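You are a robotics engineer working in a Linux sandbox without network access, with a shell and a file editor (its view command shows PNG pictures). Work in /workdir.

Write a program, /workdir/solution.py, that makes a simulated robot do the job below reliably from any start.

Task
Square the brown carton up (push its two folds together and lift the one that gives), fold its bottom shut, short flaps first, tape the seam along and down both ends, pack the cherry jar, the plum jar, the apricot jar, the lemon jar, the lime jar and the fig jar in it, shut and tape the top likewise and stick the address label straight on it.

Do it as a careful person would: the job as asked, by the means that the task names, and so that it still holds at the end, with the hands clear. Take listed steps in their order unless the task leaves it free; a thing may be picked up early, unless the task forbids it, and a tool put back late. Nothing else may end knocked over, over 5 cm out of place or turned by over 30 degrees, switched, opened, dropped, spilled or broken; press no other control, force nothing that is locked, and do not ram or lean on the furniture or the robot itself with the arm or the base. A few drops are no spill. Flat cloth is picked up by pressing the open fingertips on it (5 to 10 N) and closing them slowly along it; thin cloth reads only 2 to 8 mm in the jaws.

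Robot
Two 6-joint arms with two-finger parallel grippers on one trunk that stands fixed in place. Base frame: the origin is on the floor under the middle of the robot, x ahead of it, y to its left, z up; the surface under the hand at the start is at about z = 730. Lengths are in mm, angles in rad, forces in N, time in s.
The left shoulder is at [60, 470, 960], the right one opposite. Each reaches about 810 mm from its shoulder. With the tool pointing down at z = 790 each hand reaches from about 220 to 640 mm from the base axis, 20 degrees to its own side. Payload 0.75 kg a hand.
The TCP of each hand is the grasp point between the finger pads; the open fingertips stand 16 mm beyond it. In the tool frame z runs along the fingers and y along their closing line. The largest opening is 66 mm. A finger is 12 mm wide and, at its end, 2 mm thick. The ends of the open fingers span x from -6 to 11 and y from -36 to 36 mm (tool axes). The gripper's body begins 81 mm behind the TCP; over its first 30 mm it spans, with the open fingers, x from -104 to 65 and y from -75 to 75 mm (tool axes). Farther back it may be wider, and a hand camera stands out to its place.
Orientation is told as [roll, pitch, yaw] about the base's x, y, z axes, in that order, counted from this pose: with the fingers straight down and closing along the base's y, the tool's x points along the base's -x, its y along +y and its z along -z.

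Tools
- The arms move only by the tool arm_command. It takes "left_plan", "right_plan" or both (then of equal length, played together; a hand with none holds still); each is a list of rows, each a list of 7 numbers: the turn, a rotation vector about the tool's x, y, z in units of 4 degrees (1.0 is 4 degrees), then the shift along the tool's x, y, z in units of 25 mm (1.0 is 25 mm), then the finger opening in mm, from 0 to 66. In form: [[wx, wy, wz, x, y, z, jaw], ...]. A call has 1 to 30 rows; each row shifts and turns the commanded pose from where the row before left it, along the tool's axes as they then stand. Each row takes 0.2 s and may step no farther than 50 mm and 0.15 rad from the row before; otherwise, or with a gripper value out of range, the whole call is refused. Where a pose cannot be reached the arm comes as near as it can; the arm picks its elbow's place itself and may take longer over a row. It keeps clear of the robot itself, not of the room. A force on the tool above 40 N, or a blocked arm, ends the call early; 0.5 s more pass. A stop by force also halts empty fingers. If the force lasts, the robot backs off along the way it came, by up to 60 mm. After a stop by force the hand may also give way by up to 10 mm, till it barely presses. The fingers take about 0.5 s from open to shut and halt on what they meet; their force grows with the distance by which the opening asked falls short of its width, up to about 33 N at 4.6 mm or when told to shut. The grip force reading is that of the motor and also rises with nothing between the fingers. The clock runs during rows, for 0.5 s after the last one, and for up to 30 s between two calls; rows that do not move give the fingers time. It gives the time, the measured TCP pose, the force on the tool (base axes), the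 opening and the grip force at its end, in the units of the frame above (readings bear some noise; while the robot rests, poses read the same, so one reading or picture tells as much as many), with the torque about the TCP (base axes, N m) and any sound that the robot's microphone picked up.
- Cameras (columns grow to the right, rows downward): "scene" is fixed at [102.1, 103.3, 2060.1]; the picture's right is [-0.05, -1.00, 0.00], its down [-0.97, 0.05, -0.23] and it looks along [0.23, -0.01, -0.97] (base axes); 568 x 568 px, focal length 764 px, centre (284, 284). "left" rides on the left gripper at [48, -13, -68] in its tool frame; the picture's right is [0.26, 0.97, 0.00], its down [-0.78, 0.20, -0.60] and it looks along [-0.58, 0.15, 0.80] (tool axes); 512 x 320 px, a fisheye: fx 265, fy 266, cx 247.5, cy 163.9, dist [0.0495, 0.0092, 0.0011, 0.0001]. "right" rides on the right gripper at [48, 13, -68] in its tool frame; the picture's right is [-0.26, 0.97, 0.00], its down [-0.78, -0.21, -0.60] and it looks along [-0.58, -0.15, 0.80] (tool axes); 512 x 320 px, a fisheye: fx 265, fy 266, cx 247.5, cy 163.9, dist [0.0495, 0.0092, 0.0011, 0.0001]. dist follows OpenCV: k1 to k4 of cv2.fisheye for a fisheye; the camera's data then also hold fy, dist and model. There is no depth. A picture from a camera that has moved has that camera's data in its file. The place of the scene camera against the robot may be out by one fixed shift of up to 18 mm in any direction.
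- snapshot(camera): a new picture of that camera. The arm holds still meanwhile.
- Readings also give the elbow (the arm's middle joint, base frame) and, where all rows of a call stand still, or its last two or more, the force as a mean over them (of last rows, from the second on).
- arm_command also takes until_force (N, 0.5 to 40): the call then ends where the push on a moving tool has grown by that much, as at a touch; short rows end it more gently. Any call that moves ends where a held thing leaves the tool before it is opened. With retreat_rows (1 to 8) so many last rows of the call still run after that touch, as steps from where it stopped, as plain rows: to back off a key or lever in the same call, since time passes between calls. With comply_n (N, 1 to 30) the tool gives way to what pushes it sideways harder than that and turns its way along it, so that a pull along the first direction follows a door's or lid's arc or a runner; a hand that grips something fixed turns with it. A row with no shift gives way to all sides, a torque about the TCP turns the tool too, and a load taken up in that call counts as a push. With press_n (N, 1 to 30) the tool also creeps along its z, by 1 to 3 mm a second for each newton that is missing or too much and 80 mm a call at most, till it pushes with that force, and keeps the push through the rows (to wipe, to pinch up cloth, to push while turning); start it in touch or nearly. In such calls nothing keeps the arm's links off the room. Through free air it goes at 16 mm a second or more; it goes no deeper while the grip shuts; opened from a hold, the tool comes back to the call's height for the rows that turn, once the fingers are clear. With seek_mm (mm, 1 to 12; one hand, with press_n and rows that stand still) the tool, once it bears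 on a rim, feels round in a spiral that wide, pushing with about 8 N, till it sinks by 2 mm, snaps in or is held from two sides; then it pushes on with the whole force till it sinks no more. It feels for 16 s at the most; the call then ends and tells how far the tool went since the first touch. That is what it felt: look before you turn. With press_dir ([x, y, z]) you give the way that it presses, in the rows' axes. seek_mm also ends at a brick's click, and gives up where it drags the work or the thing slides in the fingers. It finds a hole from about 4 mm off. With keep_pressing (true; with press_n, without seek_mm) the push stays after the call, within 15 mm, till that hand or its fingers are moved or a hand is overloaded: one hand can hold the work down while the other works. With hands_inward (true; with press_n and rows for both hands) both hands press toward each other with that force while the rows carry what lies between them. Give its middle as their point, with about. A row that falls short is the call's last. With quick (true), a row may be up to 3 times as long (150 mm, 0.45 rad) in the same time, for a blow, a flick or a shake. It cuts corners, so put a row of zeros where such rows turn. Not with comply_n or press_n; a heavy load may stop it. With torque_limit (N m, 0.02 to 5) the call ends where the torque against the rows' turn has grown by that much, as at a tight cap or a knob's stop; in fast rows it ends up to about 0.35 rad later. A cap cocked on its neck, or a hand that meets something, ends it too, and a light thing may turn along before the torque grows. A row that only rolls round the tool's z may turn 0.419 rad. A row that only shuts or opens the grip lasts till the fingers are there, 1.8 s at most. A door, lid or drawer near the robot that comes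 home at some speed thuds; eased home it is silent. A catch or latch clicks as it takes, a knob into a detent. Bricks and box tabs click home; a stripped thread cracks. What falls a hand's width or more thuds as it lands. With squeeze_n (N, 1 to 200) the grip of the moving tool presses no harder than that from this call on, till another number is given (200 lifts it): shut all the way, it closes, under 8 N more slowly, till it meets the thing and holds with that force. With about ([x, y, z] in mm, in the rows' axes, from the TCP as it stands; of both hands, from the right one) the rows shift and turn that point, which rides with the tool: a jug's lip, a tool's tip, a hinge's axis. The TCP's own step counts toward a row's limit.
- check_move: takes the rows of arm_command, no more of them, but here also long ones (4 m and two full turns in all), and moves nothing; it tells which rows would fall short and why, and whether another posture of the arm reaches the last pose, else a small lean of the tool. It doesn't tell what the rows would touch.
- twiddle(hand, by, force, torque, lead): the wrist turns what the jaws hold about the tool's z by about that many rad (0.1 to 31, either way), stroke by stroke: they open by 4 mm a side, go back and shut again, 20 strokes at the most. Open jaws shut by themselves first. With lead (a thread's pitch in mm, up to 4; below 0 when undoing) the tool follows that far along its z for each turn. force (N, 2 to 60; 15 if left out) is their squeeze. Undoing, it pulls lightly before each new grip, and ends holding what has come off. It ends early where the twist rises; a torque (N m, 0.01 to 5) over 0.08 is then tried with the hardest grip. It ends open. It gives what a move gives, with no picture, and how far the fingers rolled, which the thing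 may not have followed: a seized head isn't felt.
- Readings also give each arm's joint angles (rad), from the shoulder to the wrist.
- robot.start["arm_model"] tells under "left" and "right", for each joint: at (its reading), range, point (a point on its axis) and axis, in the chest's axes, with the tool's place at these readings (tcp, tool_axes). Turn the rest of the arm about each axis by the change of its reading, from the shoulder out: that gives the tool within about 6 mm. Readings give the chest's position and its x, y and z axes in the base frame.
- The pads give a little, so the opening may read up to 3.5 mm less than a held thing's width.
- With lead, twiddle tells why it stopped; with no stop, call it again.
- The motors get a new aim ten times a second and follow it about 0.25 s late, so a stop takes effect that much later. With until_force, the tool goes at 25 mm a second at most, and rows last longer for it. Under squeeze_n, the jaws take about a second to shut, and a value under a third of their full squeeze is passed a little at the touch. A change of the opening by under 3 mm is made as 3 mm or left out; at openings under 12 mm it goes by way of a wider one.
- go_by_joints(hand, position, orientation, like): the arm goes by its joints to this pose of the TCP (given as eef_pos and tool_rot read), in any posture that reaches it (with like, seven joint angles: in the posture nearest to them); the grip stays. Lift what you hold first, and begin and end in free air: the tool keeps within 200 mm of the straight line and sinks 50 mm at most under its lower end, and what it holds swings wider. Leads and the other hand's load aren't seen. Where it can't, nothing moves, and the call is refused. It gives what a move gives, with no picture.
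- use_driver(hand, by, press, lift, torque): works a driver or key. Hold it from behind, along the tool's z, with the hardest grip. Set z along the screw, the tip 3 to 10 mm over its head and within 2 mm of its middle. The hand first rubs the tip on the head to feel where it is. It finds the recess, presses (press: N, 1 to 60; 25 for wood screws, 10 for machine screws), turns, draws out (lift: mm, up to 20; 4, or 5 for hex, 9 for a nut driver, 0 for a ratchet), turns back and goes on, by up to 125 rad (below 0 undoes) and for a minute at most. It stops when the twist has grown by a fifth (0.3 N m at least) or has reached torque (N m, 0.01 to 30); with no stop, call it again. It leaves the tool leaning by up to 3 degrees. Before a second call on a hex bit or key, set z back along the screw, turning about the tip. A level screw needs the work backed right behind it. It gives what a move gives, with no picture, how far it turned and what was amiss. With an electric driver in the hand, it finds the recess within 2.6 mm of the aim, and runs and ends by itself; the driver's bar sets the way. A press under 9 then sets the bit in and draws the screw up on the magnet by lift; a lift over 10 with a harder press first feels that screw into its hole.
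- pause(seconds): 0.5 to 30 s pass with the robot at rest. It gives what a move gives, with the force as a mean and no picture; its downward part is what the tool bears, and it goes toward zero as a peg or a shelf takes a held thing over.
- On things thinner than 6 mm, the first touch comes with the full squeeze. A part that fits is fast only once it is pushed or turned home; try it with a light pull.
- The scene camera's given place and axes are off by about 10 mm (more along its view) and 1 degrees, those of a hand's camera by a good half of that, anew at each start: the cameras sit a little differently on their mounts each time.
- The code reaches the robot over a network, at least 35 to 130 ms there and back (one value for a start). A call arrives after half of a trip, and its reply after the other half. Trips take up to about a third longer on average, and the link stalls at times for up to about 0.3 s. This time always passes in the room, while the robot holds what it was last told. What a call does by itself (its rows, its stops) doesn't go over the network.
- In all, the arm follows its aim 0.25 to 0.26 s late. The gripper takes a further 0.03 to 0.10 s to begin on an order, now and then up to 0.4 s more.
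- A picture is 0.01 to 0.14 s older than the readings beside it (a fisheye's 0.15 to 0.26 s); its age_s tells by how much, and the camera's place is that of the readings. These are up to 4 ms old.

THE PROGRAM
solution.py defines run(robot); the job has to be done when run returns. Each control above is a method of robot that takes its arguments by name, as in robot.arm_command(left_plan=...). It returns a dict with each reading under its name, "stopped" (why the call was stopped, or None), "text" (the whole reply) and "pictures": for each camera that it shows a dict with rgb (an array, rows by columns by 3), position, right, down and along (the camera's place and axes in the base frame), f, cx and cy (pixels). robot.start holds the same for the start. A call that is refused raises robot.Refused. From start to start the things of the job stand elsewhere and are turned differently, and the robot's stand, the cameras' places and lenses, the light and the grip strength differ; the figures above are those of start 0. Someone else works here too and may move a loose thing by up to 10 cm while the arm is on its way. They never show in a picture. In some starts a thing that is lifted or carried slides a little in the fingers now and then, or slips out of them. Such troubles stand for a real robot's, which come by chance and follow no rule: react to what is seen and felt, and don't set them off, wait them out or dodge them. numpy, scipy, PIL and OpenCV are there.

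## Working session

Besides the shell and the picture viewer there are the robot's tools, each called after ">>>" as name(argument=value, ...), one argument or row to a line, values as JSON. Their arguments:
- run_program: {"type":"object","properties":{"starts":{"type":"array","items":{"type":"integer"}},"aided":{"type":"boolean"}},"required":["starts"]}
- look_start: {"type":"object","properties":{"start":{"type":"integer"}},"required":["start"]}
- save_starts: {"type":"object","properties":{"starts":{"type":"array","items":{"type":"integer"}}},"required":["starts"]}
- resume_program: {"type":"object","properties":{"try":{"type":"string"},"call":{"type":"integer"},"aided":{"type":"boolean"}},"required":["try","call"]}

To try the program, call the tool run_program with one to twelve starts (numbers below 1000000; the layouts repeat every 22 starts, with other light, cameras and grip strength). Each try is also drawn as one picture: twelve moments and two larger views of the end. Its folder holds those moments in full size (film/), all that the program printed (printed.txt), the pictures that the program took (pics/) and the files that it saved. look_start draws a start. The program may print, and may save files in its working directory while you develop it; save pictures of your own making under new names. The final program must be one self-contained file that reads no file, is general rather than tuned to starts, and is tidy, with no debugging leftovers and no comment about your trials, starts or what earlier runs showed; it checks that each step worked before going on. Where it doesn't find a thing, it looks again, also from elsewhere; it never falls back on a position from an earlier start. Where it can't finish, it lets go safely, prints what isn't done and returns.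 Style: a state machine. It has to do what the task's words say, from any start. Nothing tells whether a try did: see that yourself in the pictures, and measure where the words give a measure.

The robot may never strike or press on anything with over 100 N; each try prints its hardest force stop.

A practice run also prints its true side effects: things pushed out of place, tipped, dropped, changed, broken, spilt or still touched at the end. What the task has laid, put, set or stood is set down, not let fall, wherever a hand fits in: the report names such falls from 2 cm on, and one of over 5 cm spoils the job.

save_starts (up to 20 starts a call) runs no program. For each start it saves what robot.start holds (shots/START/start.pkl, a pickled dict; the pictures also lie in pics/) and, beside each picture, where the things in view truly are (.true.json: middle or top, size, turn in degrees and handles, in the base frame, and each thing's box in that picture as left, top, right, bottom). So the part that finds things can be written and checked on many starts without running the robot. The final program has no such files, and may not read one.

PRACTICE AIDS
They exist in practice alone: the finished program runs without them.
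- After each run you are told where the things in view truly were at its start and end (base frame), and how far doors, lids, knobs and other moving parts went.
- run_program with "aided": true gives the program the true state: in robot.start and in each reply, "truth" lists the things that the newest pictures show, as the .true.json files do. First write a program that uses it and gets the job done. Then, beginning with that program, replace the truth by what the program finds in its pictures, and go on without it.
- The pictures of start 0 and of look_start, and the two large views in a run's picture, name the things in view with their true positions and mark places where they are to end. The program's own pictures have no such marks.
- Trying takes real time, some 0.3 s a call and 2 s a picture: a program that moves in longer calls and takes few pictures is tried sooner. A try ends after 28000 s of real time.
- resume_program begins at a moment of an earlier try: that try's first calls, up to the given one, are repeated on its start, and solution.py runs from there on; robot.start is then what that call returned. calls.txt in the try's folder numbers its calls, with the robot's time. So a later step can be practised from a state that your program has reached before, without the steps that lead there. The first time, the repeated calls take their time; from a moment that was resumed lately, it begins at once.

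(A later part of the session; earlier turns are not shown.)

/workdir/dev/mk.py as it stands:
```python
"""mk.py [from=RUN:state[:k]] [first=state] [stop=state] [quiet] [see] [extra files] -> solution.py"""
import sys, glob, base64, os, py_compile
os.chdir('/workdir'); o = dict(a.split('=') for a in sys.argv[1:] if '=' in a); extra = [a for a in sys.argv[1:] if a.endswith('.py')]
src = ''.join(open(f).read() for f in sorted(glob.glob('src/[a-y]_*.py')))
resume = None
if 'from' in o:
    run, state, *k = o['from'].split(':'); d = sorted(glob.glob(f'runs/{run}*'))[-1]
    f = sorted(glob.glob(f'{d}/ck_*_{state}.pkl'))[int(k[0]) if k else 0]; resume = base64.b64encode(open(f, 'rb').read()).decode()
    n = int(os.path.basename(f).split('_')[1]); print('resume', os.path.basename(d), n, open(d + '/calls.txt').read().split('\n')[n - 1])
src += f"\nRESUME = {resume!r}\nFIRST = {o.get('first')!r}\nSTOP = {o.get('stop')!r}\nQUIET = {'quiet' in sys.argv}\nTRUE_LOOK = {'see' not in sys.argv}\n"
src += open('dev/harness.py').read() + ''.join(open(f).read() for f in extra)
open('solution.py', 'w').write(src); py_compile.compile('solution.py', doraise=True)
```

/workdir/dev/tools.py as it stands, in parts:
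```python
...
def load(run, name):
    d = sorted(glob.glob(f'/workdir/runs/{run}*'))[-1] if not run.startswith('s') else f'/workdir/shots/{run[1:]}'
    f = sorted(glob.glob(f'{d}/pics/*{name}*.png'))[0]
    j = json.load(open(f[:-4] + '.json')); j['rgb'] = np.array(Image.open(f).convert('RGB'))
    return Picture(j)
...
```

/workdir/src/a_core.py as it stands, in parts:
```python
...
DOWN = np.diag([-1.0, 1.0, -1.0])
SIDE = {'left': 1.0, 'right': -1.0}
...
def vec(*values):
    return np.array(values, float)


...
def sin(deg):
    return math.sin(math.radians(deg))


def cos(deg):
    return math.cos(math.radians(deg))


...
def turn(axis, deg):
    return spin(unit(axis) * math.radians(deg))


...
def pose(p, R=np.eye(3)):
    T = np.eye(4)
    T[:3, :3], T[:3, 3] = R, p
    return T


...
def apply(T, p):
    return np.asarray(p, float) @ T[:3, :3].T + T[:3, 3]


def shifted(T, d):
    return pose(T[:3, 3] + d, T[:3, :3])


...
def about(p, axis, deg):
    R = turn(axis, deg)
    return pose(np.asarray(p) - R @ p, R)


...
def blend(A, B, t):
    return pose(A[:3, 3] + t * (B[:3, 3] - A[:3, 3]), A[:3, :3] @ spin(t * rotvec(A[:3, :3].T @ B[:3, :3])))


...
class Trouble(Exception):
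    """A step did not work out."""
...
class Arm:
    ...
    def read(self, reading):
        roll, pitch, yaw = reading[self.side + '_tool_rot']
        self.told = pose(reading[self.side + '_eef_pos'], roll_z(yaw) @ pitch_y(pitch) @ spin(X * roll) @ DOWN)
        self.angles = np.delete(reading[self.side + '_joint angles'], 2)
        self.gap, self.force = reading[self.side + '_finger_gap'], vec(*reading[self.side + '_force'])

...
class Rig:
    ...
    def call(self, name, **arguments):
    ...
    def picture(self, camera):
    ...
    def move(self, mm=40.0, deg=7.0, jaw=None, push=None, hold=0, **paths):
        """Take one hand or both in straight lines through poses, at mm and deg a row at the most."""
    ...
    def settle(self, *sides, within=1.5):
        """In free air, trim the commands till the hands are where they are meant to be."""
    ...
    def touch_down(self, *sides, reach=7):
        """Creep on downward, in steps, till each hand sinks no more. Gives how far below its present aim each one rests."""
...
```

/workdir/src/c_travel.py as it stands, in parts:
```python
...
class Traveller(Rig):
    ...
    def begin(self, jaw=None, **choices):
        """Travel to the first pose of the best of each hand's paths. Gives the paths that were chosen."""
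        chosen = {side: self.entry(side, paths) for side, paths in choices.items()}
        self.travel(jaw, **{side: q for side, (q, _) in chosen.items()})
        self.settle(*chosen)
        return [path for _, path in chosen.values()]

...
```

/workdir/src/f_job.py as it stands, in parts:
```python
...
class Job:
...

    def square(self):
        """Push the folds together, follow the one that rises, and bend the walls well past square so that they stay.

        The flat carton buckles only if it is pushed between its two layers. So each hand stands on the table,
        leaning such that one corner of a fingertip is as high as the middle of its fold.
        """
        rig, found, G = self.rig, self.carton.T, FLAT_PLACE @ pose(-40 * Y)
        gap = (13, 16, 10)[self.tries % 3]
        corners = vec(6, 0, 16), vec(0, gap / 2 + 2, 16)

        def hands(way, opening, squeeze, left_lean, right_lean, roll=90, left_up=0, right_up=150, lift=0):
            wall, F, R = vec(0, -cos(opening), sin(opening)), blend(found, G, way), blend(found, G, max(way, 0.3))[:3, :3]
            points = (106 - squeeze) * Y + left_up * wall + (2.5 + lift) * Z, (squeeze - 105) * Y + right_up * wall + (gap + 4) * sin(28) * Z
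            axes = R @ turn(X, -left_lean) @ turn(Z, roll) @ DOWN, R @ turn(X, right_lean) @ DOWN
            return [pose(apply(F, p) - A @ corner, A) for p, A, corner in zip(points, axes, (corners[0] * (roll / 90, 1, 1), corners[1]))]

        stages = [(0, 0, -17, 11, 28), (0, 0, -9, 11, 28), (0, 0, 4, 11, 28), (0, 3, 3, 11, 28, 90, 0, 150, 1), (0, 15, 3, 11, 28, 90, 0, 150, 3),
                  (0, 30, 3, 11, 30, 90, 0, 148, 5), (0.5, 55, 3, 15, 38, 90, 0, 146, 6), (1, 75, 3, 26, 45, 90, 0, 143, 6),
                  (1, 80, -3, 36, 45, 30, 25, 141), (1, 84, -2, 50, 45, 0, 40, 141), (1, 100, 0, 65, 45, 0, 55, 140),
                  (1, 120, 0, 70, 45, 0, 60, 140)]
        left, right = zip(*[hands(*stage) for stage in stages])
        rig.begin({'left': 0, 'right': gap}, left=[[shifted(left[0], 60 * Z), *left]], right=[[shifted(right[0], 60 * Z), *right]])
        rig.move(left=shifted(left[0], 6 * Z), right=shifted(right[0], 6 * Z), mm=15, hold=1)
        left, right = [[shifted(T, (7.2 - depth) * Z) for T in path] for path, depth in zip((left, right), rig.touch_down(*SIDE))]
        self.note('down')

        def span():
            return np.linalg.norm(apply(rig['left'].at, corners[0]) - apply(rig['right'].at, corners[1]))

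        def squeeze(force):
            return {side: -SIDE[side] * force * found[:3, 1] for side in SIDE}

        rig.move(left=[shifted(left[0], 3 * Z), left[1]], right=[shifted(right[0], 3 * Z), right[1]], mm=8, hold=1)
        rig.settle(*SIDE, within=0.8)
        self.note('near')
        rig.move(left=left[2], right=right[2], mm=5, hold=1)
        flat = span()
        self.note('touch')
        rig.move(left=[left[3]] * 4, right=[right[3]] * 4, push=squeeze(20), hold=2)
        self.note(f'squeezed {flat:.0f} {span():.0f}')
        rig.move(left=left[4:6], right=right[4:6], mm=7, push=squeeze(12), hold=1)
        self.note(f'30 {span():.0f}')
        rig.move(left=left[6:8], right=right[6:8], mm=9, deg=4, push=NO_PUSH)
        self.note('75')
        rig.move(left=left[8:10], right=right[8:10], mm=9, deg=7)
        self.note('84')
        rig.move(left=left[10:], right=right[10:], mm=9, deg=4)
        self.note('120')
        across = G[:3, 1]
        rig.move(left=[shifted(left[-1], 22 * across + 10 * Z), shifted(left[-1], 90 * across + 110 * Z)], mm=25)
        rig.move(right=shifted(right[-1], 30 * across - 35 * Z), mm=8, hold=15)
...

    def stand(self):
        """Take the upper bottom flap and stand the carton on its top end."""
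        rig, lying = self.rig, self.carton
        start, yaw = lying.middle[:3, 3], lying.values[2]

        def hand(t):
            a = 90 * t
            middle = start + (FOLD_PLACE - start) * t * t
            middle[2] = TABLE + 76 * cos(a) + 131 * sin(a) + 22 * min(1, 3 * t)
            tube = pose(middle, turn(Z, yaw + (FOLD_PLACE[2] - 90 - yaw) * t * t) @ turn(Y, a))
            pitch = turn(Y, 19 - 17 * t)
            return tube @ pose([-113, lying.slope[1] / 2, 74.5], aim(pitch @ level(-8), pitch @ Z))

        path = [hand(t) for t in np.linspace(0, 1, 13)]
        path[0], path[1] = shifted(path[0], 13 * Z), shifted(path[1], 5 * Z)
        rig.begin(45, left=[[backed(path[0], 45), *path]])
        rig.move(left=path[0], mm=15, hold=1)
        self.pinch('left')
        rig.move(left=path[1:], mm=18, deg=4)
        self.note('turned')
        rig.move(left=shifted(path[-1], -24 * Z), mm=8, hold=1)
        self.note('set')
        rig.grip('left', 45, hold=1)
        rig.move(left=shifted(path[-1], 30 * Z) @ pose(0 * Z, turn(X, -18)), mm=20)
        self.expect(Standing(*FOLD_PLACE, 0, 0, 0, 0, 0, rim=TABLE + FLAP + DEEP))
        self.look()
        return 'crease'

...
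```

```bash
cd /workdir && cat $(ls -d runs/* | tail -1)/log.txt
```

```text
square @46
     #47 l n15 lag[6,-1,-5] 1d dq[0.2,1.2,-1.1,-0.6,-0.5,1.4] F[-5,0,2] g0.0
     #47 r n15 lag[-2,3,-4] 1d dq[0.0,0.7,-0.7,2.2,0.3,-1.5] F[-1,-2,1] g13.3
     #48 l n1 lag[6,-1,-5] 1d dq[0.3,1.1,-1.2,-0.8,-0.3,1.1] F[-6,1,1] g0.0
     #48 r n1 lag[0,3,11] 1d dq[-0.3,-1.4,-0.3,2.9,1.1,-2.4] F[1,5,-3] g13.3
     #49 l n1 lag[4,1,-5] 0d dq[-0.2,1.1,-0.9,-0.3,0.0,0.3] F[-6,0,1] g0.0
     #49 r n1 lag[2,7,15] 2d dq[-0.2,-1.3,-0.8,2.7,0.3,-2.0] F[0,0,-4] g13.3
     #50 r n1 lag[-3,3,9] 1d dq[0.1,-1.3,0.3,2.9,0.0,-2.5] F[2,4,-3] g13.3
     #51 l n5 lag[-2,1,-7] 1d dq[-0.0,0.9,-0.1,-0.5,-0.1,0.2] F[1,0,2] g0.0
     #51 r n5 lag[-2,2,-3] 1d dq[0.2,0.3,-0.1,3.6,-0.4,-3.0] F[-2,-4,2] g13.3
     #52 l n2 lag[0,1,-5] 1d dq[-0.0,0.8,-0.2,-0.4,-0.3,0.3] F[0,0,3] g0.0
     #52 r n2 lag[-2,2,-2] 1d dq[0.2,0.3,0.0,3.8,-0.4,-3.4] F[-3,-4,4] g13.3
     #53 l n2 lag[0,1,-8] 1d dq[-0.0,1.2,-0.3,-0.4,-0.5,0.2] F[-6,2,11] g0.0
     #53 r n2 lag[-3,2,-5] 1d dq[0.1,0.7,-0.2,7.8,-0.3,-7.1] F[-3,-5,7] g13.5
     #54 l n2 lag[0,1,-11] 1d dq[0.1,1.7,-0.4,-0.4,-0.9,0.2] F[-6,2,15] g0.0
     #54 r n2 lag[-3,2,-7] 1d dq[0.1,1.0,-0.3,8.7,-0.7,-8.0] F[-5,-14,14] g14.3
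  [69] down L e[0,1,3] 1d F[-6,2,15] g0 R e[1,2,4] 1d F[-5,-14,14] g14 L[383,238,-25,2] t[0.01,1.0,0.0]
     #55 l n5 lag[0,-7,1] 1d dq[1.2,0.0,-0.3,-0.5,0.2,1.2] F[7,6,3] g0.0
     #55 r n5 lag[-4,1,-3] 1d dq[0.2,0.3,-0.1,4.4,0.2,-3.9] F[-5,-10,8] g13.8
     #56 l n1 lag[9,-3,4] 1d dq[0.4,0.0,-1.5,-0.8,0.6,1.0] F[-4,1,-1] g0.0
     #56 r n1 lag[0,1,12] 1d dq[-0.3,-1.9,0.7,5.1,0.4,-4.6] F[2,6,-2] g13.0
     #57 l n1 lag[8,-1,3] 1d dq[0.1,0.0,-1.2,-0.6,0.3,0.8] F[-3,1,0] g0.0
     #57 r n1 lag[2,8,17] 2d dq[-0.0,-1.8,-0.5,2.6,1.0,-2.0] F[-2,0,-4] g13.3
     #58 l n1 lag[2,-1,0] 0d dq[0.2,0.0,-0.3,-0.6,0.2,1.0] F[4,1,2] g0.0
     #58 r n1 lag[0,10,17] 2d dq[0.3,-1.7,-0.7,2.4,0.9,-1.9] F[0,0,-3] g13.3
  [74] near L e[-1,0,-1] 1d F[4,1,2] g0 R e[-1,0,1] 0d F[0,0,-3] g13 L[381,235,-25,2] t[0.01,1.0,0.0]
     #59 l n4 lag[2,-8,7] 1d dq[1.0,-1.0,-0.0,-0.1,0.1,0.8] F[8,4,-2] g0.0
     #59 r n4 lag[-1,7,1] 1d dq[0.2,0.4,-1.0,2.3,0.2,-1.7] F[-6,-13,6] g12.2
  [75] touch L e[3,5,-1] 1d F[8,4,-2] g0 R e[-4,-3,-2] 1d F[-6,-13,6] g12 L[381,234,-25,2] t[0.03,1.0,0.01]
     #60 l n6 lag[-4,-22,7] 1d dq[2.8,-0.7,-0.5,1.0,1.0,1.1] F[15,17,-4] g0.0
     #60 r n6 lag[7,20,36] 6d dq[-0.1,-3.1,-1.0,3.5,-1.1,-2.0] F[-7,-15,-5] g9.1
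  [77] squeezed 364 361 L e[-1,2,-2] 0d F[15,17,-4] g0 R e[-5,-3,-2] 2d F[-7,-15,-5] g9 L[378,232,-25,2] t[0.02,1.0,0.01]
     #61 l n12 lag[0,-18,9] 1d dq[2.2,-1.2,-0.4,0.9,0.8,1.2] F[9,17,-6] g0.0
     #61 r n12 lag[10,28,58] 9d dq[-0.1,-4.7,-2.0,2.2,-1.8,0.1] F[-9,-21,-10] g7.8
  [80] 30 360 L e[-3,6,-4] 1d F[9,17,-6] g0 R e[-12,-14,-28] 6d F[-9,-21,-10] g8 L[377,235,-24,13] t[-0.01,1.0,0.05]
  note: ['stopped in row 6 (right hand): the arm was blocked (hand on something outside); the commanded pose is now the measured one']
     #62 l n12 lag[-23,-76,-6] 16d dq[4.9,2.4,2.1,24.2,-0.8,-8.9] F[2,0,-1] g0.0
     #62 r n12 lag[72,17,96] 20d dq[-10.4,-6.3,-2.6,45.8,2.3,-54.6] F[-2,-3,-1] g13.0
  [81] at L e[0,0,0] 0d F[2,0,-1] g0 R e[0,0,1] 0d F[-2,-3,-1] g13 L[383,232,-23,7] t[-0.04,1.0,0.05]
```

```bash
cd /workdir && python3 - <<'E'
s=open('src/f_job.py').read()
a=s.index("        def hands(way, opening"); b=s.index("        left, right = zip(*[hands(*stage)")
s=s[:a]+'''        def hands(way, opening, squeeze, left_lean, right_lean, roll=90, left_up=0, right_up=150, lift=0, tilt=0):
            wall, F, R = vec(0, -cos(opening), sin(opening)), blend(found, G, way), blend(found, G, max(way, 0.3))[:3, :3]
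            points = (106 - squeeze) * Y + left_up * wall + (2.5 + lift) * Z, (squeeze - 105) * Y + right_up * wall + (gap + 4) * sin(28) * Z
            points = points[0], apply(about(points[0], X, -tilt), points[1])
            axes = R @ turn(X, -left_lean) @ turn(Z, roll) @ DOWN, R @ turn(X, right_lean) @ DOWN
            return [pose(apply(F, p) - A @ corner, A) for p, A, corner in zip(points, axes, (corners[0] * (roll / 90, 1, 1), corners[1]))]

        stages = [(0, 0, -17, 11, 28), (0, 0, -9, 11, 28), (0, 0, 4, 11, 28), (0, 0, 3, 15, 28, 90, 0, 150, 4, 13),
                  (-1, 30, 3, 15, 28, 90, 0, 150, 5), (0, 32, 3, 15, 30, 90, 0, 148, 5), (0.5, 55, 3, 15, 38, 90, 0, 146, 6), (1, 75, 3, 26, 45, 90, 0, 143, 6),
                  (1, 80, -3, 36, 45, 30, 25, 141), (1, 84, -2, 50, 45, 0, 40, 141), (1, 100, 0, 65, 45, 0, 55, 140),
                  (1, 120, 0, 70, 45, 0, 60, 140)]
        stages[4] = (0, 0, 3, 15, 28, 90, 0, 150, 4, 13)
'''+s[b:]
a=s.index("        rig.move(left=[left[3]] * 4, right=[right[3]] * 4"); b=s.index("        rig.move(left=left[6:8]")
s=s[:a]+'''        rig.move(left=[left[2]] * 2, right=[right[2]] * 2, push=squeeze(8))
        rig.move(left=left[3], right=right[3], mm=9, hold=1)
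        self.note(f'lifted {flat:.0f} {span():.0f}')
        inward = -found[:3, 1]
        for force in (16, 22, 26, 30):
            rig.move(left=[shifted(left[3], 8 * inward)] * 3, right=[right[3]] * 3, push={'left': force * inward, 'right': -0.5 * force * inward}, hold=1)
            self.note(f'squeezed {force} {span():.0f}')
            if flat - span() > 14:
                break
        rig.move(left=[left[5]] * 3, right=[right[5]] * 3, mm=7, push=squeeze(12), hold=1)
        self.note(f'30 {span():.0f}')
'''+s[b:]
open('src/f_job.py','w').write(s)
E
python3 dev/mk.py from=091_start7:square stop=stand
```

```text
resume 091_start7 46 46 59.0 s snapshot
```

>>> resume_program(
  try="091_start7",
  call=46,
  aided=true,
)

```text
start 7: the program ran to its end; ended at 106 s after 25 calls; force stops 0; side effects: none; picture: runs/093_start7/film.png
truly, at the start (base frame, mm): cherry jar middle [342.0, -253.0, 753.0], turned 133.0 degrees; brown carton inside top [338.0, 264.0, 808.0], turned -115.0 degrees; plum jar middle [524.0, -87.0, 753.0], turned -131.0 degrees; apricot jar middle [569.0, 183.0, 753.0], turned 28.0 degrees; lemon jar middle [442.0, -199.0, 753.0], turned -32.0 degrees; lime jar middle [577.0, -4.0, 753.0], turned 88.0 degrees; fig jar middle [388.0, -88.0, 753.0], turned 173.0 degrees; address label middle [629.0, -173.0, 805.0], turned -81.0 degrees; brown carton back wall middle [320.0, 107.0, 741.0], turned to 178.0 degrees (shut 90.0, open 0.0); brown carton back top flap middle [405.0, 67.0, 741.0], turned to 0.0 degrees (shut 90.0, open 0.0); brown carton left wall middle [396.0, 270.0, 738.0], turned to 2.0 degrees (shut 90.0, open 0.0); brown carton front top flap middle [468.0, 203.0, 732.0], turned to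 0.0 degrees (shut 90.0, open 0.0); brown carton left top flap middle [477.0, 232.0, 738.0], turned to 0.0 degrees (shut 90.0, open 0.0); brown carton right wall middle [307.0, 80.0, 734.0], turned to 2.0 degrees (shut 90.0, open 0.0); brown carton right top flap middle [389.0, 42.0, 734.0], turned to -0.0 degrees (shut 90.0, open 0.0); brown carton back bottom flap middle [235.0, 147.0, 741.0], turned to 0.0 degrees (shut 90.0, open 0.0)
truly, at the end (base frame, mm): cherry jar middle [342.0, -253.0, 753.0], turned 133.0 degrees; brown carton inside top [318.0, 201.0, 808.0], turned -117.0 degrees; plum jar middle [524.0, -87.0, 753.0], turned -131.0 degrees; apricot jar middle [569.0, 183.0, 753.0], turned 28.0 degrees; lemon jar middle [442.0, -199.0, 753.0], turned -32.0 degrees; lime jar middle [577.0, -4.0, 753.0], turned 88.0 degrees; fig jar middle [459.0, -124.0, 753.0], turned 173.0 degrees; address label middle [629.0, -173.0, 805.0], turned -81.0 degrees; growing cup middle [295.0, -335.0, 752.0], turned -90.0 degrees; growing cup middle [385.0, -335.0, 752.0], turned -90.0 degrees; chives name plate middle [280.0, -435.0, 754.0], turned -90.0 degrees; brown carton left bottom flap middle [295.0, 246.0, 739.0], turned to -1.1 degrees (shut 90.0, open 0.0); brown carton front bottom flap middle [278.0, 221.0, 733.0], turned to 1.2 degrees (shut 90.0, open 0.0); brown carton left wall middle [375.0, 206.0, 738.0], turned to 2.0 degrees (shut 90.0, open 0.0); thyme name plate middle [280.0, -510.0, 754.0], turned -90.0 degrees; growing cup middle [475.0, -335.0, 752.0], turned -90.0 degrees
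truly, parts that move: brown carton back wall turns from 90 (shut) to 0 (open) degrees: 178 at the start, 178 to 178 on the way, 178 at the end; brown carton back top flap turns from 90 (shut) to 0 (open) degrees: 0 at the start, 0 to 0.4 on the way, 0.4 at the end; brown carton left wall turns from 90 (shut) to 0 (open) degrees: 2 at the start, 2 to 2 on the way, 2 at the end; brown carton front top flap turns from 90 (shut) to 0 (open) degrees: 0 at the start, 0 to 0.2 on the way, 0.2 at the end; brown carton left top flap turns from 90 (shut) to 0 (open) degrees: 0 at the start, 0 to 0.2 on the way, 0.1 at the end; brown carton right wall turns from 90 (shut) to 0 (open) degrees: 2 at the start, 2 to 2 on the way, 2 at the end; brown carton right top flap turns from 90 (shut) to 0 (open) degrees: -0 at the start, -0 to -0 on the way, -0 at the end; brown carton back bottom flap turns from 90 (shut) to 0 (open) degrees: 0 at the start, 0 to 0.4 on the way, 0.4 at the end
```

```bash
cd /workdir && sed -n '/near/,$p' $(ls -d runs/* | tail -1)/log.txt
```

```text
  [73] near L e[0,0,0] 0d F[3,-1,0] g0 R e[1,2,1] 1d F[0,0,-3] g13 L[383,237,-25,2] t[0.01,1.0,0.02]
     #59 l n4 lag[2,-8,7] 1d dq[1.2,-1.1,-0.0,-0.3,-0.1,1.1] F[9,6,-2] g0.0
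     #59 r n4 lag[-1,7,1] 1d dq[0.2,0.5,-1.0,3.9,0.3,-3.1] F[-6,-14,7] g12.2
  [74] touch L e[3,6,-1] 1d F[9,6,-2] g0 R e[-2,-3,-2] 1d F[-6,-14,7] g12 L[381,235,-25,2] t[0.03,1.0,0.02]
     #60 l n2 lag[-2,-15,5] 1d dq[2.0,-0.7,-0.2,0.6,0.5,0.7] F[11,11,-3] g0.0
     #60 r n2 lag[1,12,8] 2d dq[0.1,-0.2,-1.1,5.1,-0.5,-4.6] F[-8,-19,4] g10.4
     #61 l n10 lag[6,0,-1] 0d dq[-0.1,0.5,-1.2,-0.5,0.3,0.4] F[-4,1,0] g0.0
     #61 r n10 lag[1,6,15] 2d dq[0.0,-1.4,-0.5,1.3,0.2,-0.6] F[0,2,-3] g13.3
  [78] lifted 364 344 L e[-2,-8,3] 1d F[-4,1,0] g0 R e[-4,7,10] 2d F[0,2,-3] g13 L[378,225,-26,2] t[0.01,1.0,0.0]
     #62 l n4 lag[2,-4,2] 1d dq[0.7,-0.2,-0.4,-0.5,-0.0,1.0] F[5,0,-2] g0.0
     #62 r n4 lag[1,6,15] 2d dq[0.0,-1.3,-0.5,1.5,0.2,-0.7] F[1,1,-4] g13.3
  [79] squeezed 16 330 L e[-6,-13,2] 1d F[5,0,-2] g0 R e[-4,7,11] 2d F[1,1,-4] g13 L[374,218,-26,2] t[0.01,1.0,0.0]
     #63 l n6 lag[7,0,2] 1d dq[0.1,0.0,-1.0,-1.0,-0.1,0.8] F[-3,1,-1] g0.0
     #63 r n6 lag[-1,2,-2] 1d dq[-0.1,0.4,-0.3,3.1,0.0,-2.8] F[-2,-6,2] g13.3
  [81] 30 322 L e[-3,-11,3] 1d F[-3,1,-1] g0 R e[-1,10,12] 2d F[-2,-6,2] g13 L[374,218,-26,2] t[0.01,1.0,0.01]
     #64 l n12 lag[-5,0,-11] 2d dq[0.4,1.7,-0.1,-0.4,-0.0,0.7] F[3,2,9] g0.0
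     #64 r n12 lag[1,2,-2] 1d dq[-0.3,0.6,-0.5,1.2,0.6,-0.6] F[-4,-3,2] g13.3
  [84] 75 L e[2,0,2] 1d F[3,2,9] g0 R e[2,4,7] 2d F[-4,-3,2] g13 L[362,174,-27,2] t[0.0,1.0,0.01]
     #65 l n14 lag[5,0,-3] 0d dq[-0.2,1.0,-1.3,-0.3,0.4,0.4] F[-5,1,3] g0.0
     #65 r n14 lag[-3,3,-3] 1d dq[0.2,0.6,-0.3,1.4,0.6,-0.9] F[-4,-4,0] g13.3
  [88] 84 L e[-2,0,-2] 0d F[-5,1,3] g0 R e[1,5,8] 2d F[-4,-4,0] g13 L[362,174,-27,2] t[0.0,1.0,0.0]
     #66 l n11 lag[3,2,-5] 0d dq[-0.3,1.0,-1.1,-0.3,0.1,0.2] F[-5,-1,2] g0.0
     #66 r n11 lag[-3,3,-2] 1d dq[0.1,0.4,-0.3,1.7,0.5,-0.9] F[-3,-7,2] g13.3
  [90] 120 L e[-3,-1,-2] 1d F[-5,-1,2] g0 R e[-2,4,6] 2d F[-3,-7,2] g13 L[362,174,-27,2] t[0.0,1.0,0.0]
     #67 l n6 lag[6,0,11] 2d dq[0.3,-1.7,-1.0,-0.2,-0.2,0.7] F[-2,-1,-3] g0.0
     #68 r n21 lag[-3,2,-1] 1d dq[0.2,-0.0,0.0,0.9,0.0,-0.2] F[-4,-5,2] g13.3
  [97] 135 L e[-1,4,-3] 1d F[1,0,-3] g0 R e[-3,5,4] 2d F[-4,-5,2] g13 L[361,174,-27,2] t[-0.01,1.0,0.0]
     #69 r n25 lag[0,-2,12] 1d dq[-0.5,-1.4,0.4,1.7,0.5,-1.5] F[4,6,0] g13.3
     #70 l n13 lag[2,-2,1] 1d dq[0.7,0.1,-0.4,-0.7,-0.3,0.7] F[3,-2,3] g0.0
     #70 r n13 lag[0,-5,-1] 0d dq[-0.8,-0.3,0.4,-0.0,0.4,-0.9] F[3,3,1] g13.3
  [106] look L[362,174,-26,2] t[0.02,1.0,0.0]
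```

```bash
cd /workdir && cat > dev/x10.py <<'E'


_n0 = Job.note
def _n1(self, tag):
    _n0(self, tag)
    if tag.split()[0] in ('near', 'touch', 'lift'):
        self.rig.picture('right')
        if tag != 'lift': self.rig.picture('left')
    if tag.split()[0] == '30': raise Trouble('enough')
Job.note = _n1
E
python3 - <<'E'
s=open('/workdir/src/f_job.py').read()
s=s.replace("""        rig.move(left=left[3], right=right[3], mm=9, hold=1)
""","""        for t in (0.08, 0.2, 0.4, 0.7, 1):
            rig.move(left=blend(left[2], left[3], t), right=blend(right[2], right[3], t), mm=6, hold=1)
            self.note('lift')
""")
open('/workdir/src/f_job.py','w').write(s)
E
python3 dev/mk.py from=091_start7:square stop=stand dev/x10.py
```

```text
resume 091_start7 46 46 59.0 s snapshot
```

>>> resume_program(
  try="091_start7",
  call=46,
  aided=true,
)

```text
start 7: the program ran to its end; ended at 94 s after 38 calls; force stops 0; side effects: none; picture: runs/094_start7/film.png
truly, at the start (base frame, mm): cherry jar middle [342.0, -253.0, 753.0], turned 133.0 degrees; brown carton inside top [338.0, 264.0, 808.0], turned -115.0 degrees; plum jar middle [524.0, -87.0, 753.0], turned -131.0 degrees; apricot jar middle [569.0, 183.0, 753.0], turned 28.0 degrees; lemon jar middle [442.0, -199.0, 753.0], turned -32.0 degrees; lime jar middle [577.0, -4.0, 753.0], turned 88.0 degrees; fig jar middle [388.0, -88.0, 753.0], turned 173.0 degrees; address label middle [629.0, -173.0, 805.0], turned -81.0 degrees; brown carton back wall middle [320.0, 107.0, 741.0], turned to 178.0 degrees (shut 90.0, open 0.0); brown carton back top flap middle [405.0, 67.0, 741.0], turned to 0.0 degrees (shut 90.0, open 0.0); brown carton left wall middle [396.0, 270.0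, 738.0], turned to 2.0 degrees (shut 90.0, open 0.0); brown carton front top flap middle [468.0, 203.0, 732.0], turned to 0.0 degrees (shut 90.0, open 0.0); brown carton left top flap middle [477.0, 232.0, 738.0], turned to 0.0 degrees (shut 90.0, open 0.0); brown carton right wall middle [307.0, 80.0, 734.0], turned to 2.0 degrees (shut 90.0, open 0.0); brown carton right top flap middle [389.0, 42.0, 734.0], turned to -0.0 degrees (shut 90.0, open 0.0); brown carton back bottom flap middle [235.0, 147.0, 741.0], turned to 0.0 degrees (shut 90.0, open 0.0)
truly, at the end (base frame, mm): brown carton middle [376.0, 223.0, 732.0], turned -114.0 degrees; cherry jar middle [342.0, -253.0, 753.0], turned 133.0 degrees; brown carton inside top [331.0, 243.0, 808.0], turned -114.0 degrees; plum jar middle [524.0, -87.0, 753.0], turned -131.0 degrees; apricot jar middle [569.0, 183.0, 753.0], turned 28.0 degrees; lemon jar middle [442.0, -199.0, 753.0], turned -32.0 degrees; lime jar middle [577.0, -4.0, 753.0], turned 88.0 degrees; fig jar middle [459.0, -124.0, 753.0], turned 173.0 degrees; address label middle [629.0, -173.0, 805.0], turned -81.0 degrees; brown carton left wall middle [389.0, 250.0, 738.0], turned to 2.0 degrees (shut 90.0, open 0.0); brown carton back wall middle [314.0, 86.0, 741.0], turned to 178.0 degrees (shut 90.0, open 0.0); brown carton left bottom flap middle [307.0, 287.0, 739.0], turned to -0.8 degrees (shut 90.0, open 0.0); brown carton left top flap middle [471.0, 213.0, 738.0], turned to 0.2 degrees (shut 90.0, open 0.0); brown carton back bottom flap middle [229.0, 125.0, 741.0], turned to 0.4 degrees (shut 90.0, open 0.0); brown carton front bottom flap middle [291.0, 261.0, 732.0], turned to 1.1 degrees (shut 90.0, open 0.0); brown carton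 front top flap middle [462.0, 184.0, 732.0], turned to 0.0 degrees (shut 90.0, open 0.0)
truly, parts that move: brown carton back wall turns from 90 (shut) to 0 (open) degrees: 178 at the start, 178 to 178 on the way, 178 at the end; brown carton back top flap turns from 90 (shut) to 0 (open) degrees: 0 at the start, 0 to 0 on the way, 0 at the end; brown carton left wall turns from 90 (shut) to 0 (open) degrees: 2 at the start, 2 to 2 on the way, 2 at the end; brown carton front top flap turns from 90 (shut) to 0 (open) degrees: 0 at the start, 0 to 0 on the way, 0 at the end; brown carton left top flap turns from 90 (shut) to 0 (open) degrees: 0 at the start, 0 to 0.2 on the way, 0.2 at the end; brown carton right wall turns from 90 (shut) to 0 (open) degrees: 2 at the start, 2 to 2 on the way, 2 at the end; brown carton right top flap turns from 90 (shut) to 0 (open) degrees: -0 at the start, -0.1 to -0 on the way, -0.1 at the end; brown carton back bottom flap turns from 90 (shut) to 0 (open) degrees: 0 at the start, 0 to 0.4 on the way, 0.4 at the end
TROUBLE square enough [1388, 2011]
```

```bash
cd /workdir && d=$(ls -d runs/* | tail -1); sed -n '/near/,$p' $d/log.txt | grep -v '#'; cat > dev/show.py <<'E'
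"""show.py run glob cols [crop l t r b] [scale]"""
import sys,glob,pickle
from PIL import Image,ImageDraw
d=sorted(glob.glob(f'/workdir/runs/{sys.argv[1]}*'))[-1]; fs=sorted(sum((glob.glob(f'{d}/p_{g}.pkl') for g in sys.argv[2].split(',')),[])); cols=int(sys.argv[3]); a=[float(x) for x in sys.argv[4:]]
ims=[]
for f in fs:
    im=Image.fromarray(pickle.load(open(f,'rb'))['pic']['rgb']).point(lambda v:255*(v/255)**0.7)
    if len(a)>=4: im=im.crop(a[:4])
    k=a[-1] if len(a) in(1,5) else 1; im=im.resize((int(im.width*k),int(im.height*k)),Image.BICUBIC); ImageDraw.Draw(im).text((3,3),f.split('/')[-1][2:-4],fill=(255,0,0)); ims.append(im)
w,h=max(i.width for i in ims),max(i.height for i in ims); W=Image.new('RGB',(cols*w,h*((len(ims)+cols-1)//cols)))
for k,im in enumerate(ims): W.paste(im,(w*(k%cols),h*(k//cols)))
W.save('/workdir/v/a.png')
E
python3 dev/show.py 094 '*_right,*_left' 3 150 30 370 190 2
```

```text
  [74] near L e[0,-1,0] 0d F[2,0,0] g0 R e[2,3,2] 1d F[0,-1,-3] g13 L[381,233,-25,2] t[0.01,1.0,0.02]
  [76] touch L e[0,-1,-1] 0d F[6,0,-2] g0 R e[-2,2,0] 1d F[-3,-5,3] g13 L[378,228,-25,2] t[0.04,1.0,0.0]
  [79] lift L e[-2,-1,-1] 0d F[4,6,-3] g0 R e[-1,2,-1] 1d F[-3,-4,-4] g15 L[377,227,-25,2] t[0.03,1.0,0.0]
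  [81] lift L e[-4,0,0] 1d F[1,7,-3] g0 R e[-1,2,0] 0d F[-3,-6,-5] g15 L[376,229,-24,2] t[0.0,1.0,-0.01]
  [84] lift L e[-2,0,1] 0d F[0,8,-2] g0 R e[-1,1,0] 0d F[-3,-8,-4] g15 L[377,230,-25,2] t[-0.04,1.0,0.0]
  [87] lift L e[-2,-6,2] 1d F[-3,0,0] g0 R e[-1,7,8] 2d F[1,-1,-3] g13 L[379,223,-25,2] t[0.01,1.0,0.0]
  [90] lift L e[0,-8,4] 1d F[-4,1,1] g0 R e[-3,7,7] 2d F[0,1,-3] g13 L[379,223,-25,2] t[0.01,1.0,0.01]
  [90] lifted 351 343 L e[0,-8,4] 1d F[-4,1,0] g0 R e[-3,7,8] 2d F[0,0,-3] g13 L[379,223,-25,2] t[0.01,1.0,0.01]
  [92] squeezed 16 330 L e[-5,-13,2] 1d F[6,1,1] g0 R e[-3,7,8] 2d F[0,0,-2] g13 L[376,217,-25,2] t[0.01,1.0,0.02]
  [94] 30 321 L e[-3,-12,4] 1d F[-4,0,-1] g0 R e[-1,10,10] 2d F[-3,-6,1] g13 L[376,217,-24,2] t[0.01,1.0,0.0]
  [94] at L e[-3,-12,4] 1d F[-4,0,-1] g0 R e[-1,10,10] 2d F[-3,-6,1] g13 L[376,217,-24,2] t[0.01,1.0,0.0]
```

View /workdir/v/a.png

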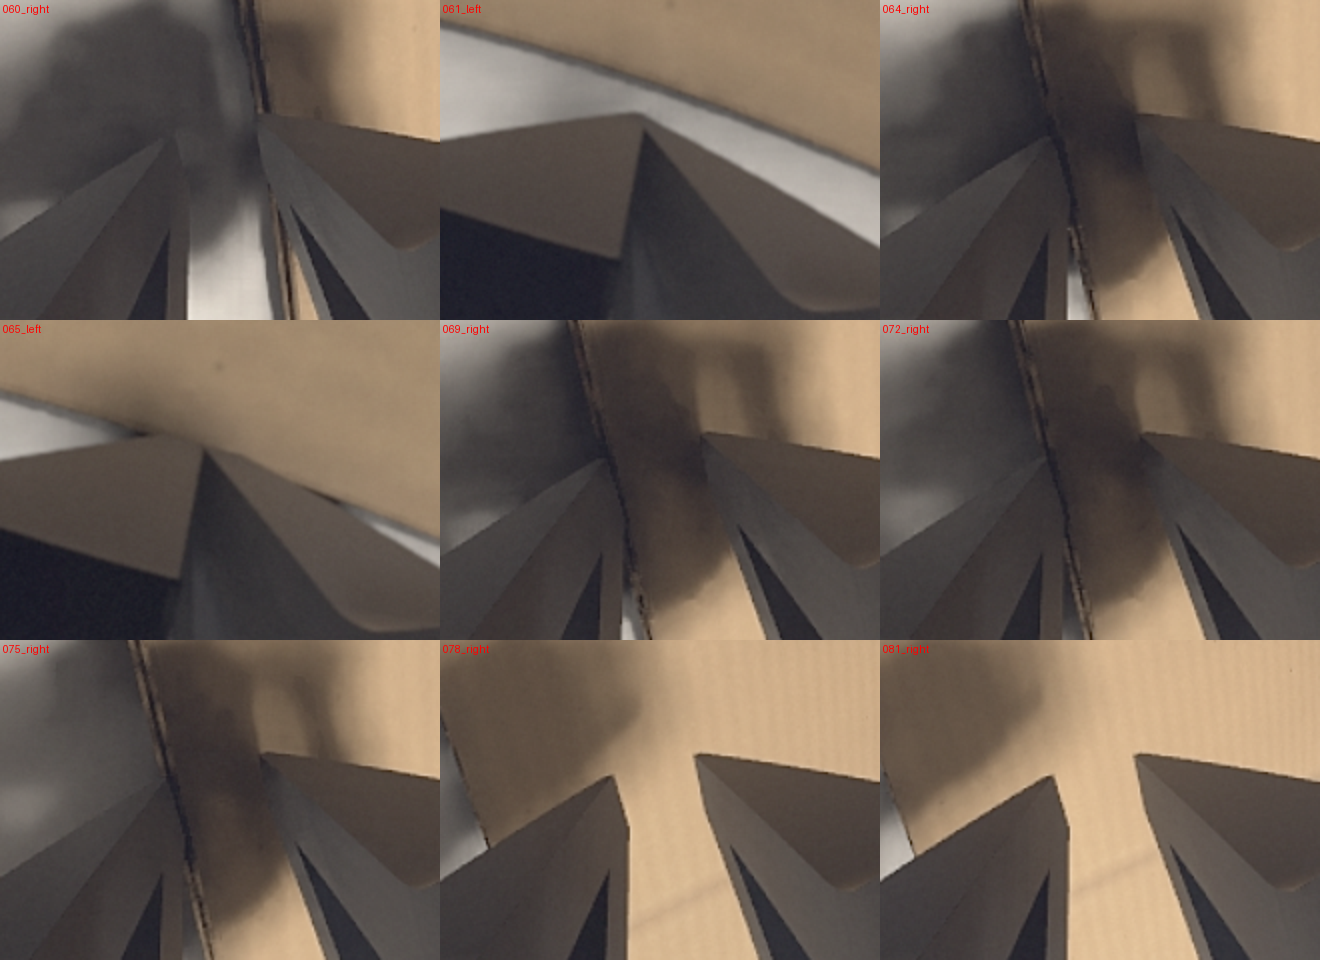

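```bash
cd /workdir && python3 - <<'E'
s=open('/workdir/src/f_job.py').read()
a=s.index("    def square(self):"); b=s.index("    def stand(self):")
open('/tmp/old_square.txt','w').write(s[a:b])
E
cat > dev/x11.py <<'E'


def _sq(self):
    rig, found = self.rig, self.carton.T
    gap = 13
    corners = vec(6, 0, 16), vec(0, gap / 2 + 2, 16)
    inward = -found[:3, 1]
    def hands(l, r, tilt=0, lift=0):
        points = (106 - l) * Y + (2.3 + lift) * Z, (r - 255) * Y + ((gap + 4) * sin(28) + lift) * Z
        points = points[0], apply(about(points[0], X, -tilt), points[1])
        axes = found[:3, :3] @ turn(X, -11) @ turn(Z, 90) @ DOWN, found[:3, :3] @ turn(X, 28) @ DOWN
        return [pose(apply(found, p) - A @ corner, A) for p, A, corner in zip(points, axes, corners)]
    L, R = hands(-12, -12)
    rig.begin({'left': 0, 'right': gap}, left=[[shifted(L, 60 * Z), L]], right=[[shifted(R, 60 * Z), R]])
    rig.move(left=shifted(L, 6 * Z), right=shifted(R, 6 * Z), mm=15, hold=1)
    dl, dr = rig.touch_down(*SIDE)
    def H(*a):
        L, R = hands(*a); return dict(left=shifted(L, (7.0 - dl) * Z), right=shifted(R, (6 - dr) * Z))
    def span(): return np.linalg.norm(apply(rig['left'].at, corners[0]) - apply(rig['right'].at, corners[1]))
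    def say(t):
        T = rig.truth; z = lambda k: T[k]['centre'][2] if k in T else -1
        self.note(f"{t} span {span():.0f} zL {apply(rig['left'].at, corners[0])[2]-730+dl-6:.1f} zR {apply(rig['right'].at, corners[1])[2]-730+dr-6:.1f} lw {z('left wall')} rw {z('right wall')} bw {z('back wall')}")
    say('down')
    rig.move(left=[shifted(H(-12, -12)['left'], 3 * Z), H(-6, -12)['left']], mm=8, hold=1)
    rig.settle('left', within=0.8); say('near')
    rig.move(left=H(18, -12)['left'], mm=5, hold=1); say('touch')
    rig.picture('right')
    rig.move(**{k: [v] * 3 for k, v in H(14, -12).items()}, push={'left': 14 * inward, 'right': -10 * inward}, hold=1); say('squeezed')
    rig.move(**H(14, -12, 10, 0), mm=12); say('lifted')
    for k in range(4):
        rig.call('pause', seconds=1.0); say('wait')
    for force in (20, 25, 29):
        rig.move(left=[H(22, -12, 10, 2)['left']] * 3, push=force * inward, hold=1); say(f'f{force}')
    rig.picture('right')
    raise Trouble('enough')
Job.square = _sq
E
python3 dev/mk.py from=091_start7:square stop=stand dev/x11.py
```

```text
resume 091_start7 46 46 59.0 s snapshot
```

>>> resume_program(
  try="091_start7",
  call=46,
  aided=true,
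)

```text
start 7: the program ran to its end; ended at 90 s after 27 calls; force stops 0; side effects: pc carton right is still touched; pc carton back is still touched; pc carton left is still touched; pc carton back bottom is still touched; picture: runs/095_start7/film.png
truly, at the start (base frame, mm): cherry jar middle [342.0, -253.0, 753.0], turned 133.0 degrees; brown carton inside top [338.0, 264.0, 808.0], turned -115.0 degrees; plum jar middle [524.0, -87.0, 753.0], turned -131.0 degrees; apricot jar middle [569.0, 183.0, 753.0], turned 28.0 degrees; lemon jar middle [442.0, -199.0, 753.0], turned -32.0 degrees; lime jar middle [577.0, -4.0, 753.0], turned 88.0 degrees; fig jar middle [388.0, -88.0, 753.0], turned 173.0 degrees; address label middle [629.0, -173.0, 805.0], turned -81.0 degrees; brown carton back wall middle [320.0, 107.0, 741.0], turned to 178.0 degrees (shut 90.0, open 0.0); brown carton back top flap middle [405.0, 67.0, 741.0], turned to 0.0 degrees (shut 90.0, open 0.0); brown carton left wall middle [396.0, 270.0, 738.0], turned to 2.0 degrees (shut 90.0, open 0.0); brown carton front top flap middle [468.0, 203.0, 732.0], turned to 0.0 degrees (shut 90.0, open 0.0); brown carton left top flap middle [477.0, 232.0, 738.0], turned to 0.0 degrees (shut 90.0, open 0.0); brown carton right wall middle [307.0, 80.0, 734.0], turned to 2.0 degrees (shut 90.0, open 0.0); brown carton right top flap middle [389.0, 42.0, 734.0], turned to -0.0 degrees (shut 90.0, open 0.0); brown carton back bottom flap middle [235.0, 147.0, 741.0], turned to 0.0 degrees (shut 90.0, open 0.0)
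truly, at the end (base frame, mm): cherry jar middle [342.0, -253.0, 753.0], turned 133.0 degrees; brown carton inside top [324.0, 252.0, 816.0], turned -115.0 degrees; plum jar middle [524.0, -87.0, 753.0], turned -131.0 degrees; apricot jar middle [569.0, 183.0, 753.0], turned 28.0 degrees; lemon jar middle [442.0, -199.0, 753.0], turned -32.0 degrees; lime jar middle [577.0, -4.0, 753.0], turned 88.0 degrees; fig jar middle [459.0, -124.0, 753.0], turned 173.0 degrees; address label middle [629.0, -173.0, 805.0], turned -81.0 degrees; brown carton left wall middle [387.0, 254.0, 762.0], turned to 10.0 degrees (shut 90.0, open 0.0); brown carton right wall middle [298.0, 63.0, 770.0], turned to 10.0 degrees (shut 90.0, open 0.0); brown carton back wall middle [310.0, 93.0, 785.0], turned to 170.0 degrees (shut 90.0, open 0.0); brown carton left bottom flap middle [306.0, 292.0, 753.0], turned to -5.0 degrees (shut 90.0, open 0.0); brown carton right top flap middle [379.0, 26.0, 782.0], turned to 0.0 degrees (shut 90.0, open 0.0); brown carton left top flap middle [468.0, 217.0, 773.0], turned to 0.0 degrees (shut 90.0, open 0.0); brown carton right bottom flap middle [218.0, 99.0, 756.0], turned to -4.1 degrees (shut 90.0, open 0.0); brown carton front bottom flap middle [291.0, 263.0, 738.0], turned to 6.1 degrees (shut 90.0, open 0.0)
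truly, parts that move: brown carton back wall turns from 90 (shut) to 0 (open) degrees: 178 at the start, 170 to 178 on the way, 170 at the end; brown carton back top flap turns from 90 (shut) to 0 (open) degrees: 0 at the start, 0 to 0 on the way, 0 at the end; brown carton left wall turns from 90 (shut) to 0 (open) degrees: 2 at the start, 2 to 10 on the way, 10 at the end; brown carton front top flap turns from 90 (shut) to 0 (open) degrees: 0 at the start, 0 to 0 on the way, 0 at the end; brown carton left top flap turns from 90 (shut) to 0 (open) degrees: 0 at the start, 0 to 0 on the way, 0 at the end; brown carton right wall turns from 90 (shut) to 0 (open) degrees: 2 at the start, 2 to 10 on the way, 10 at the end; brown carton right top flap turns from 90 (shut) to 0 (open) degrees: -0 at the start, -0 to -0 on the way, 0 at the end; brown carton back bottom flap turns from 90 (shut) to 0 (open) degrees: 0 at the start, 0 to 0 on the way, 0 at the end
TROUBLE square enough [2037]
```

```bash
cd /workdir && d=$(ls -d runs/* | tail -1); sed -n '/down/,$p' $d/log.txt
```

```text
  [69] down span 379 zL 2.3 zR 8.0 lw 738.0 rw 734.0 bw 741.0 L e[-3,-2,4] 0d F[-8,3,14] g0 R e[4,1,4] 0d F[-5,-15,16] g14 L[383,237,-25,2] t[0.01,1.0,0.02]
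     #55 l n3 lag[0,-7,-1] 0d dq[0.9,0.2,-0.5,-0.2,0.2,1.1] F[1,6,7] g0.0
     #56 l n1 lag[5,-3,1] 1d dq[0.4,0.2,-0.9,-0.6,0.0,0.7] F[-4,2,0] g0.0
     #57 l n1 lag[0,2,-2] 1d dq[-0.0,0.2,-0.1,-0.8,-0.1,1.1] F[3,-1,0] g0.0
     #58 l n1 lag[6,-2,2] 1d dq[0.3,0.2,-1.2,-0.9,0.3,1.2] F[-4,1,0] g0.0
  [72] near span 376 zL 2.8 zR 8.0 lw 738.0 rw 734.0 bw 741.0 L e[0,1,-1] 0d F[-4,1,0] g0 R e[4,2,4] 0d F[-6,-14,15] g14 L[382,233,-26,2] t[0.01,1.0,0.01]
     #59 l n6 lag[-1,-13,7] 1d dq[2.0,-0.9,-0.2,-0.1,0.4,1.6] F[10,8,-3] g0.0
  [74] touch span 364 zL 2.2 zR 7.5 lw 739.0 rw 734.0 bw 741.0 L e[4,10,-1] 1d F[10,8,-3] g0 R e[3,1,3] 0d F[-8,-19,19] g12 L[377,225,-25,2] t[0.01,1.0,0.02]
     #62 l n4 lag[-1,-18,4] 1d dq[2.3,-0.3,-0.7,0.8,0.5,0.7] F[3,15,-3] g0.0
     #62 r n4 lag[2,16,23] 4d dq[0.1,-2.2,-0.8,7.0,-0.6,-6.2] F[-5,-12,-2] g9.4
  [77] squeezed span 362 zL 2.8 zR 7.2 lw 743.0 rw 734.0 bw 741.0 L e[-1,4,-1] 1d F[3,15,-3] g0 R e[3,0,-1] 1d F[-5,-12,-2] g9 L[375,224,-25,2] t[0.04,1.0,0.0]
     #63 l n6 lag[0,-16,4] 1d dq[2.0,-0.3,-0.6,0.8,0.3,0.7] F[2,11,0] g0.0
     #63 r n6 lag[4,19,35] 5d dq[0.1,-3.0,-1.3,2.7,-0.6,-1.6] F[-3,-9,-10] g10.7
  [78] lifted span 364 zL 3.5 zR 57.5 lw 756.0 rw 771.0 bw 779.0 L e[-1,3,0] 0d F[2,11,0] g0 R e[-2,-4,-12] 2d F[-3,-9,-10] g11 L[374,222,-24,6] t[-0.08,0.99,0.12]
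  [80] wait span 363 zL 3.8 zR 58.2 lw 757.0 rw 772.0 bw 780.0 L e[-1,3,0] 0d F[2,12,1] g0 R e[-2,-4,-11] 2d F[-5,-11,-9] g10 L[374,222,-24,6] t[-0.08,0.99,0.13]
  [81] wait span 363 zL 3.6 zR 58.8 lw 757.0 rw 772.0 bw 781.0 L e[-1,2,0] 0d F[3,11,0] g0 R e[-2,-4,-11] 2d F[-5,-10,-9] g10 L[375,222,-24,6] t[-0.08,0.99,0.13]
  [83] wait span 363 zL 3.8 zR 59.3 lw 757.0 rw 772.0 bw 781.0 L e[0,2,0] 0d F[3,12,-1] g0 R e[-2,-4,-10] 2d F[-5,-12,-8] g10 L[375,222,-24,6] t[-0.08,0.99,0.13]
  [84] wait span 363 zL 4.0 zR 59.8 lw 758.0 rw 773.0 bw 782.0 L e[0,2,1] 0d F[3,12,-1] g0 R e[-2,-4,-10] 2d F[-4,-11,-7] g10 L[375,222,-24,6] t[-0.08,0.99,0.14]
     #68 l n4 lag[-10,-29,6] 2d dq[3.8,-0.8,0.2,1.9,0.7,0.6] F[14,22,-4] g0.0
  [86] f20 span 362 zL 4.2 zR 59.9 lw 760.0 rw 770.0 bw 784.0 L e[4,7,-1] 1d F[14,22,-4] g0 R e[-2,-4,-10] 2d F[-6,-13,-6] g9 L[375,220,-25,10] t[-0.05,0.99,0.14]
     #69 l n4 lag[-13,-33,5] 3d dq[4.4,-0.7,0.1,2.3,0.9,0.6] F[18,23,-3] g0.0
  [87] f25 span 362 zL 4.7 zR 60.0 lw 761.0 rw 770.0 bw 784.0 L e[4,7,-1] 2d F[18,23,-3] g0 R e[-2,-4,-10] 2d F[-6,-14,-6] g9 L[375,219,-25,10] t[-0.05,0.99,0.14]
     #70 l n4 lag[-14,-36,5] 3d dq[4.8,-0.4,-0.3,2.3,1.3,0.7] F[20,25,-3] g0.0
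  [88] f29 span 362 zL 5.4 zR 60.1 lw 761.0 rw 770.0 bw 785.0 L e[3,7,0] 2d F[20,25,-3] g0 R e[-3,-4,-10] 2d F[-6,-16,-5] g8 L[375,218,-25,10] t[-0.05,0.99,0.14]
  [90] at L e[3,7,0] 2d F[20,25,-3] g0 R e[-3,-5,-9] 2d F[-7,-14,-5] g9 L[375,218,-25,10] t[-0.05,0.99,0.14]
```

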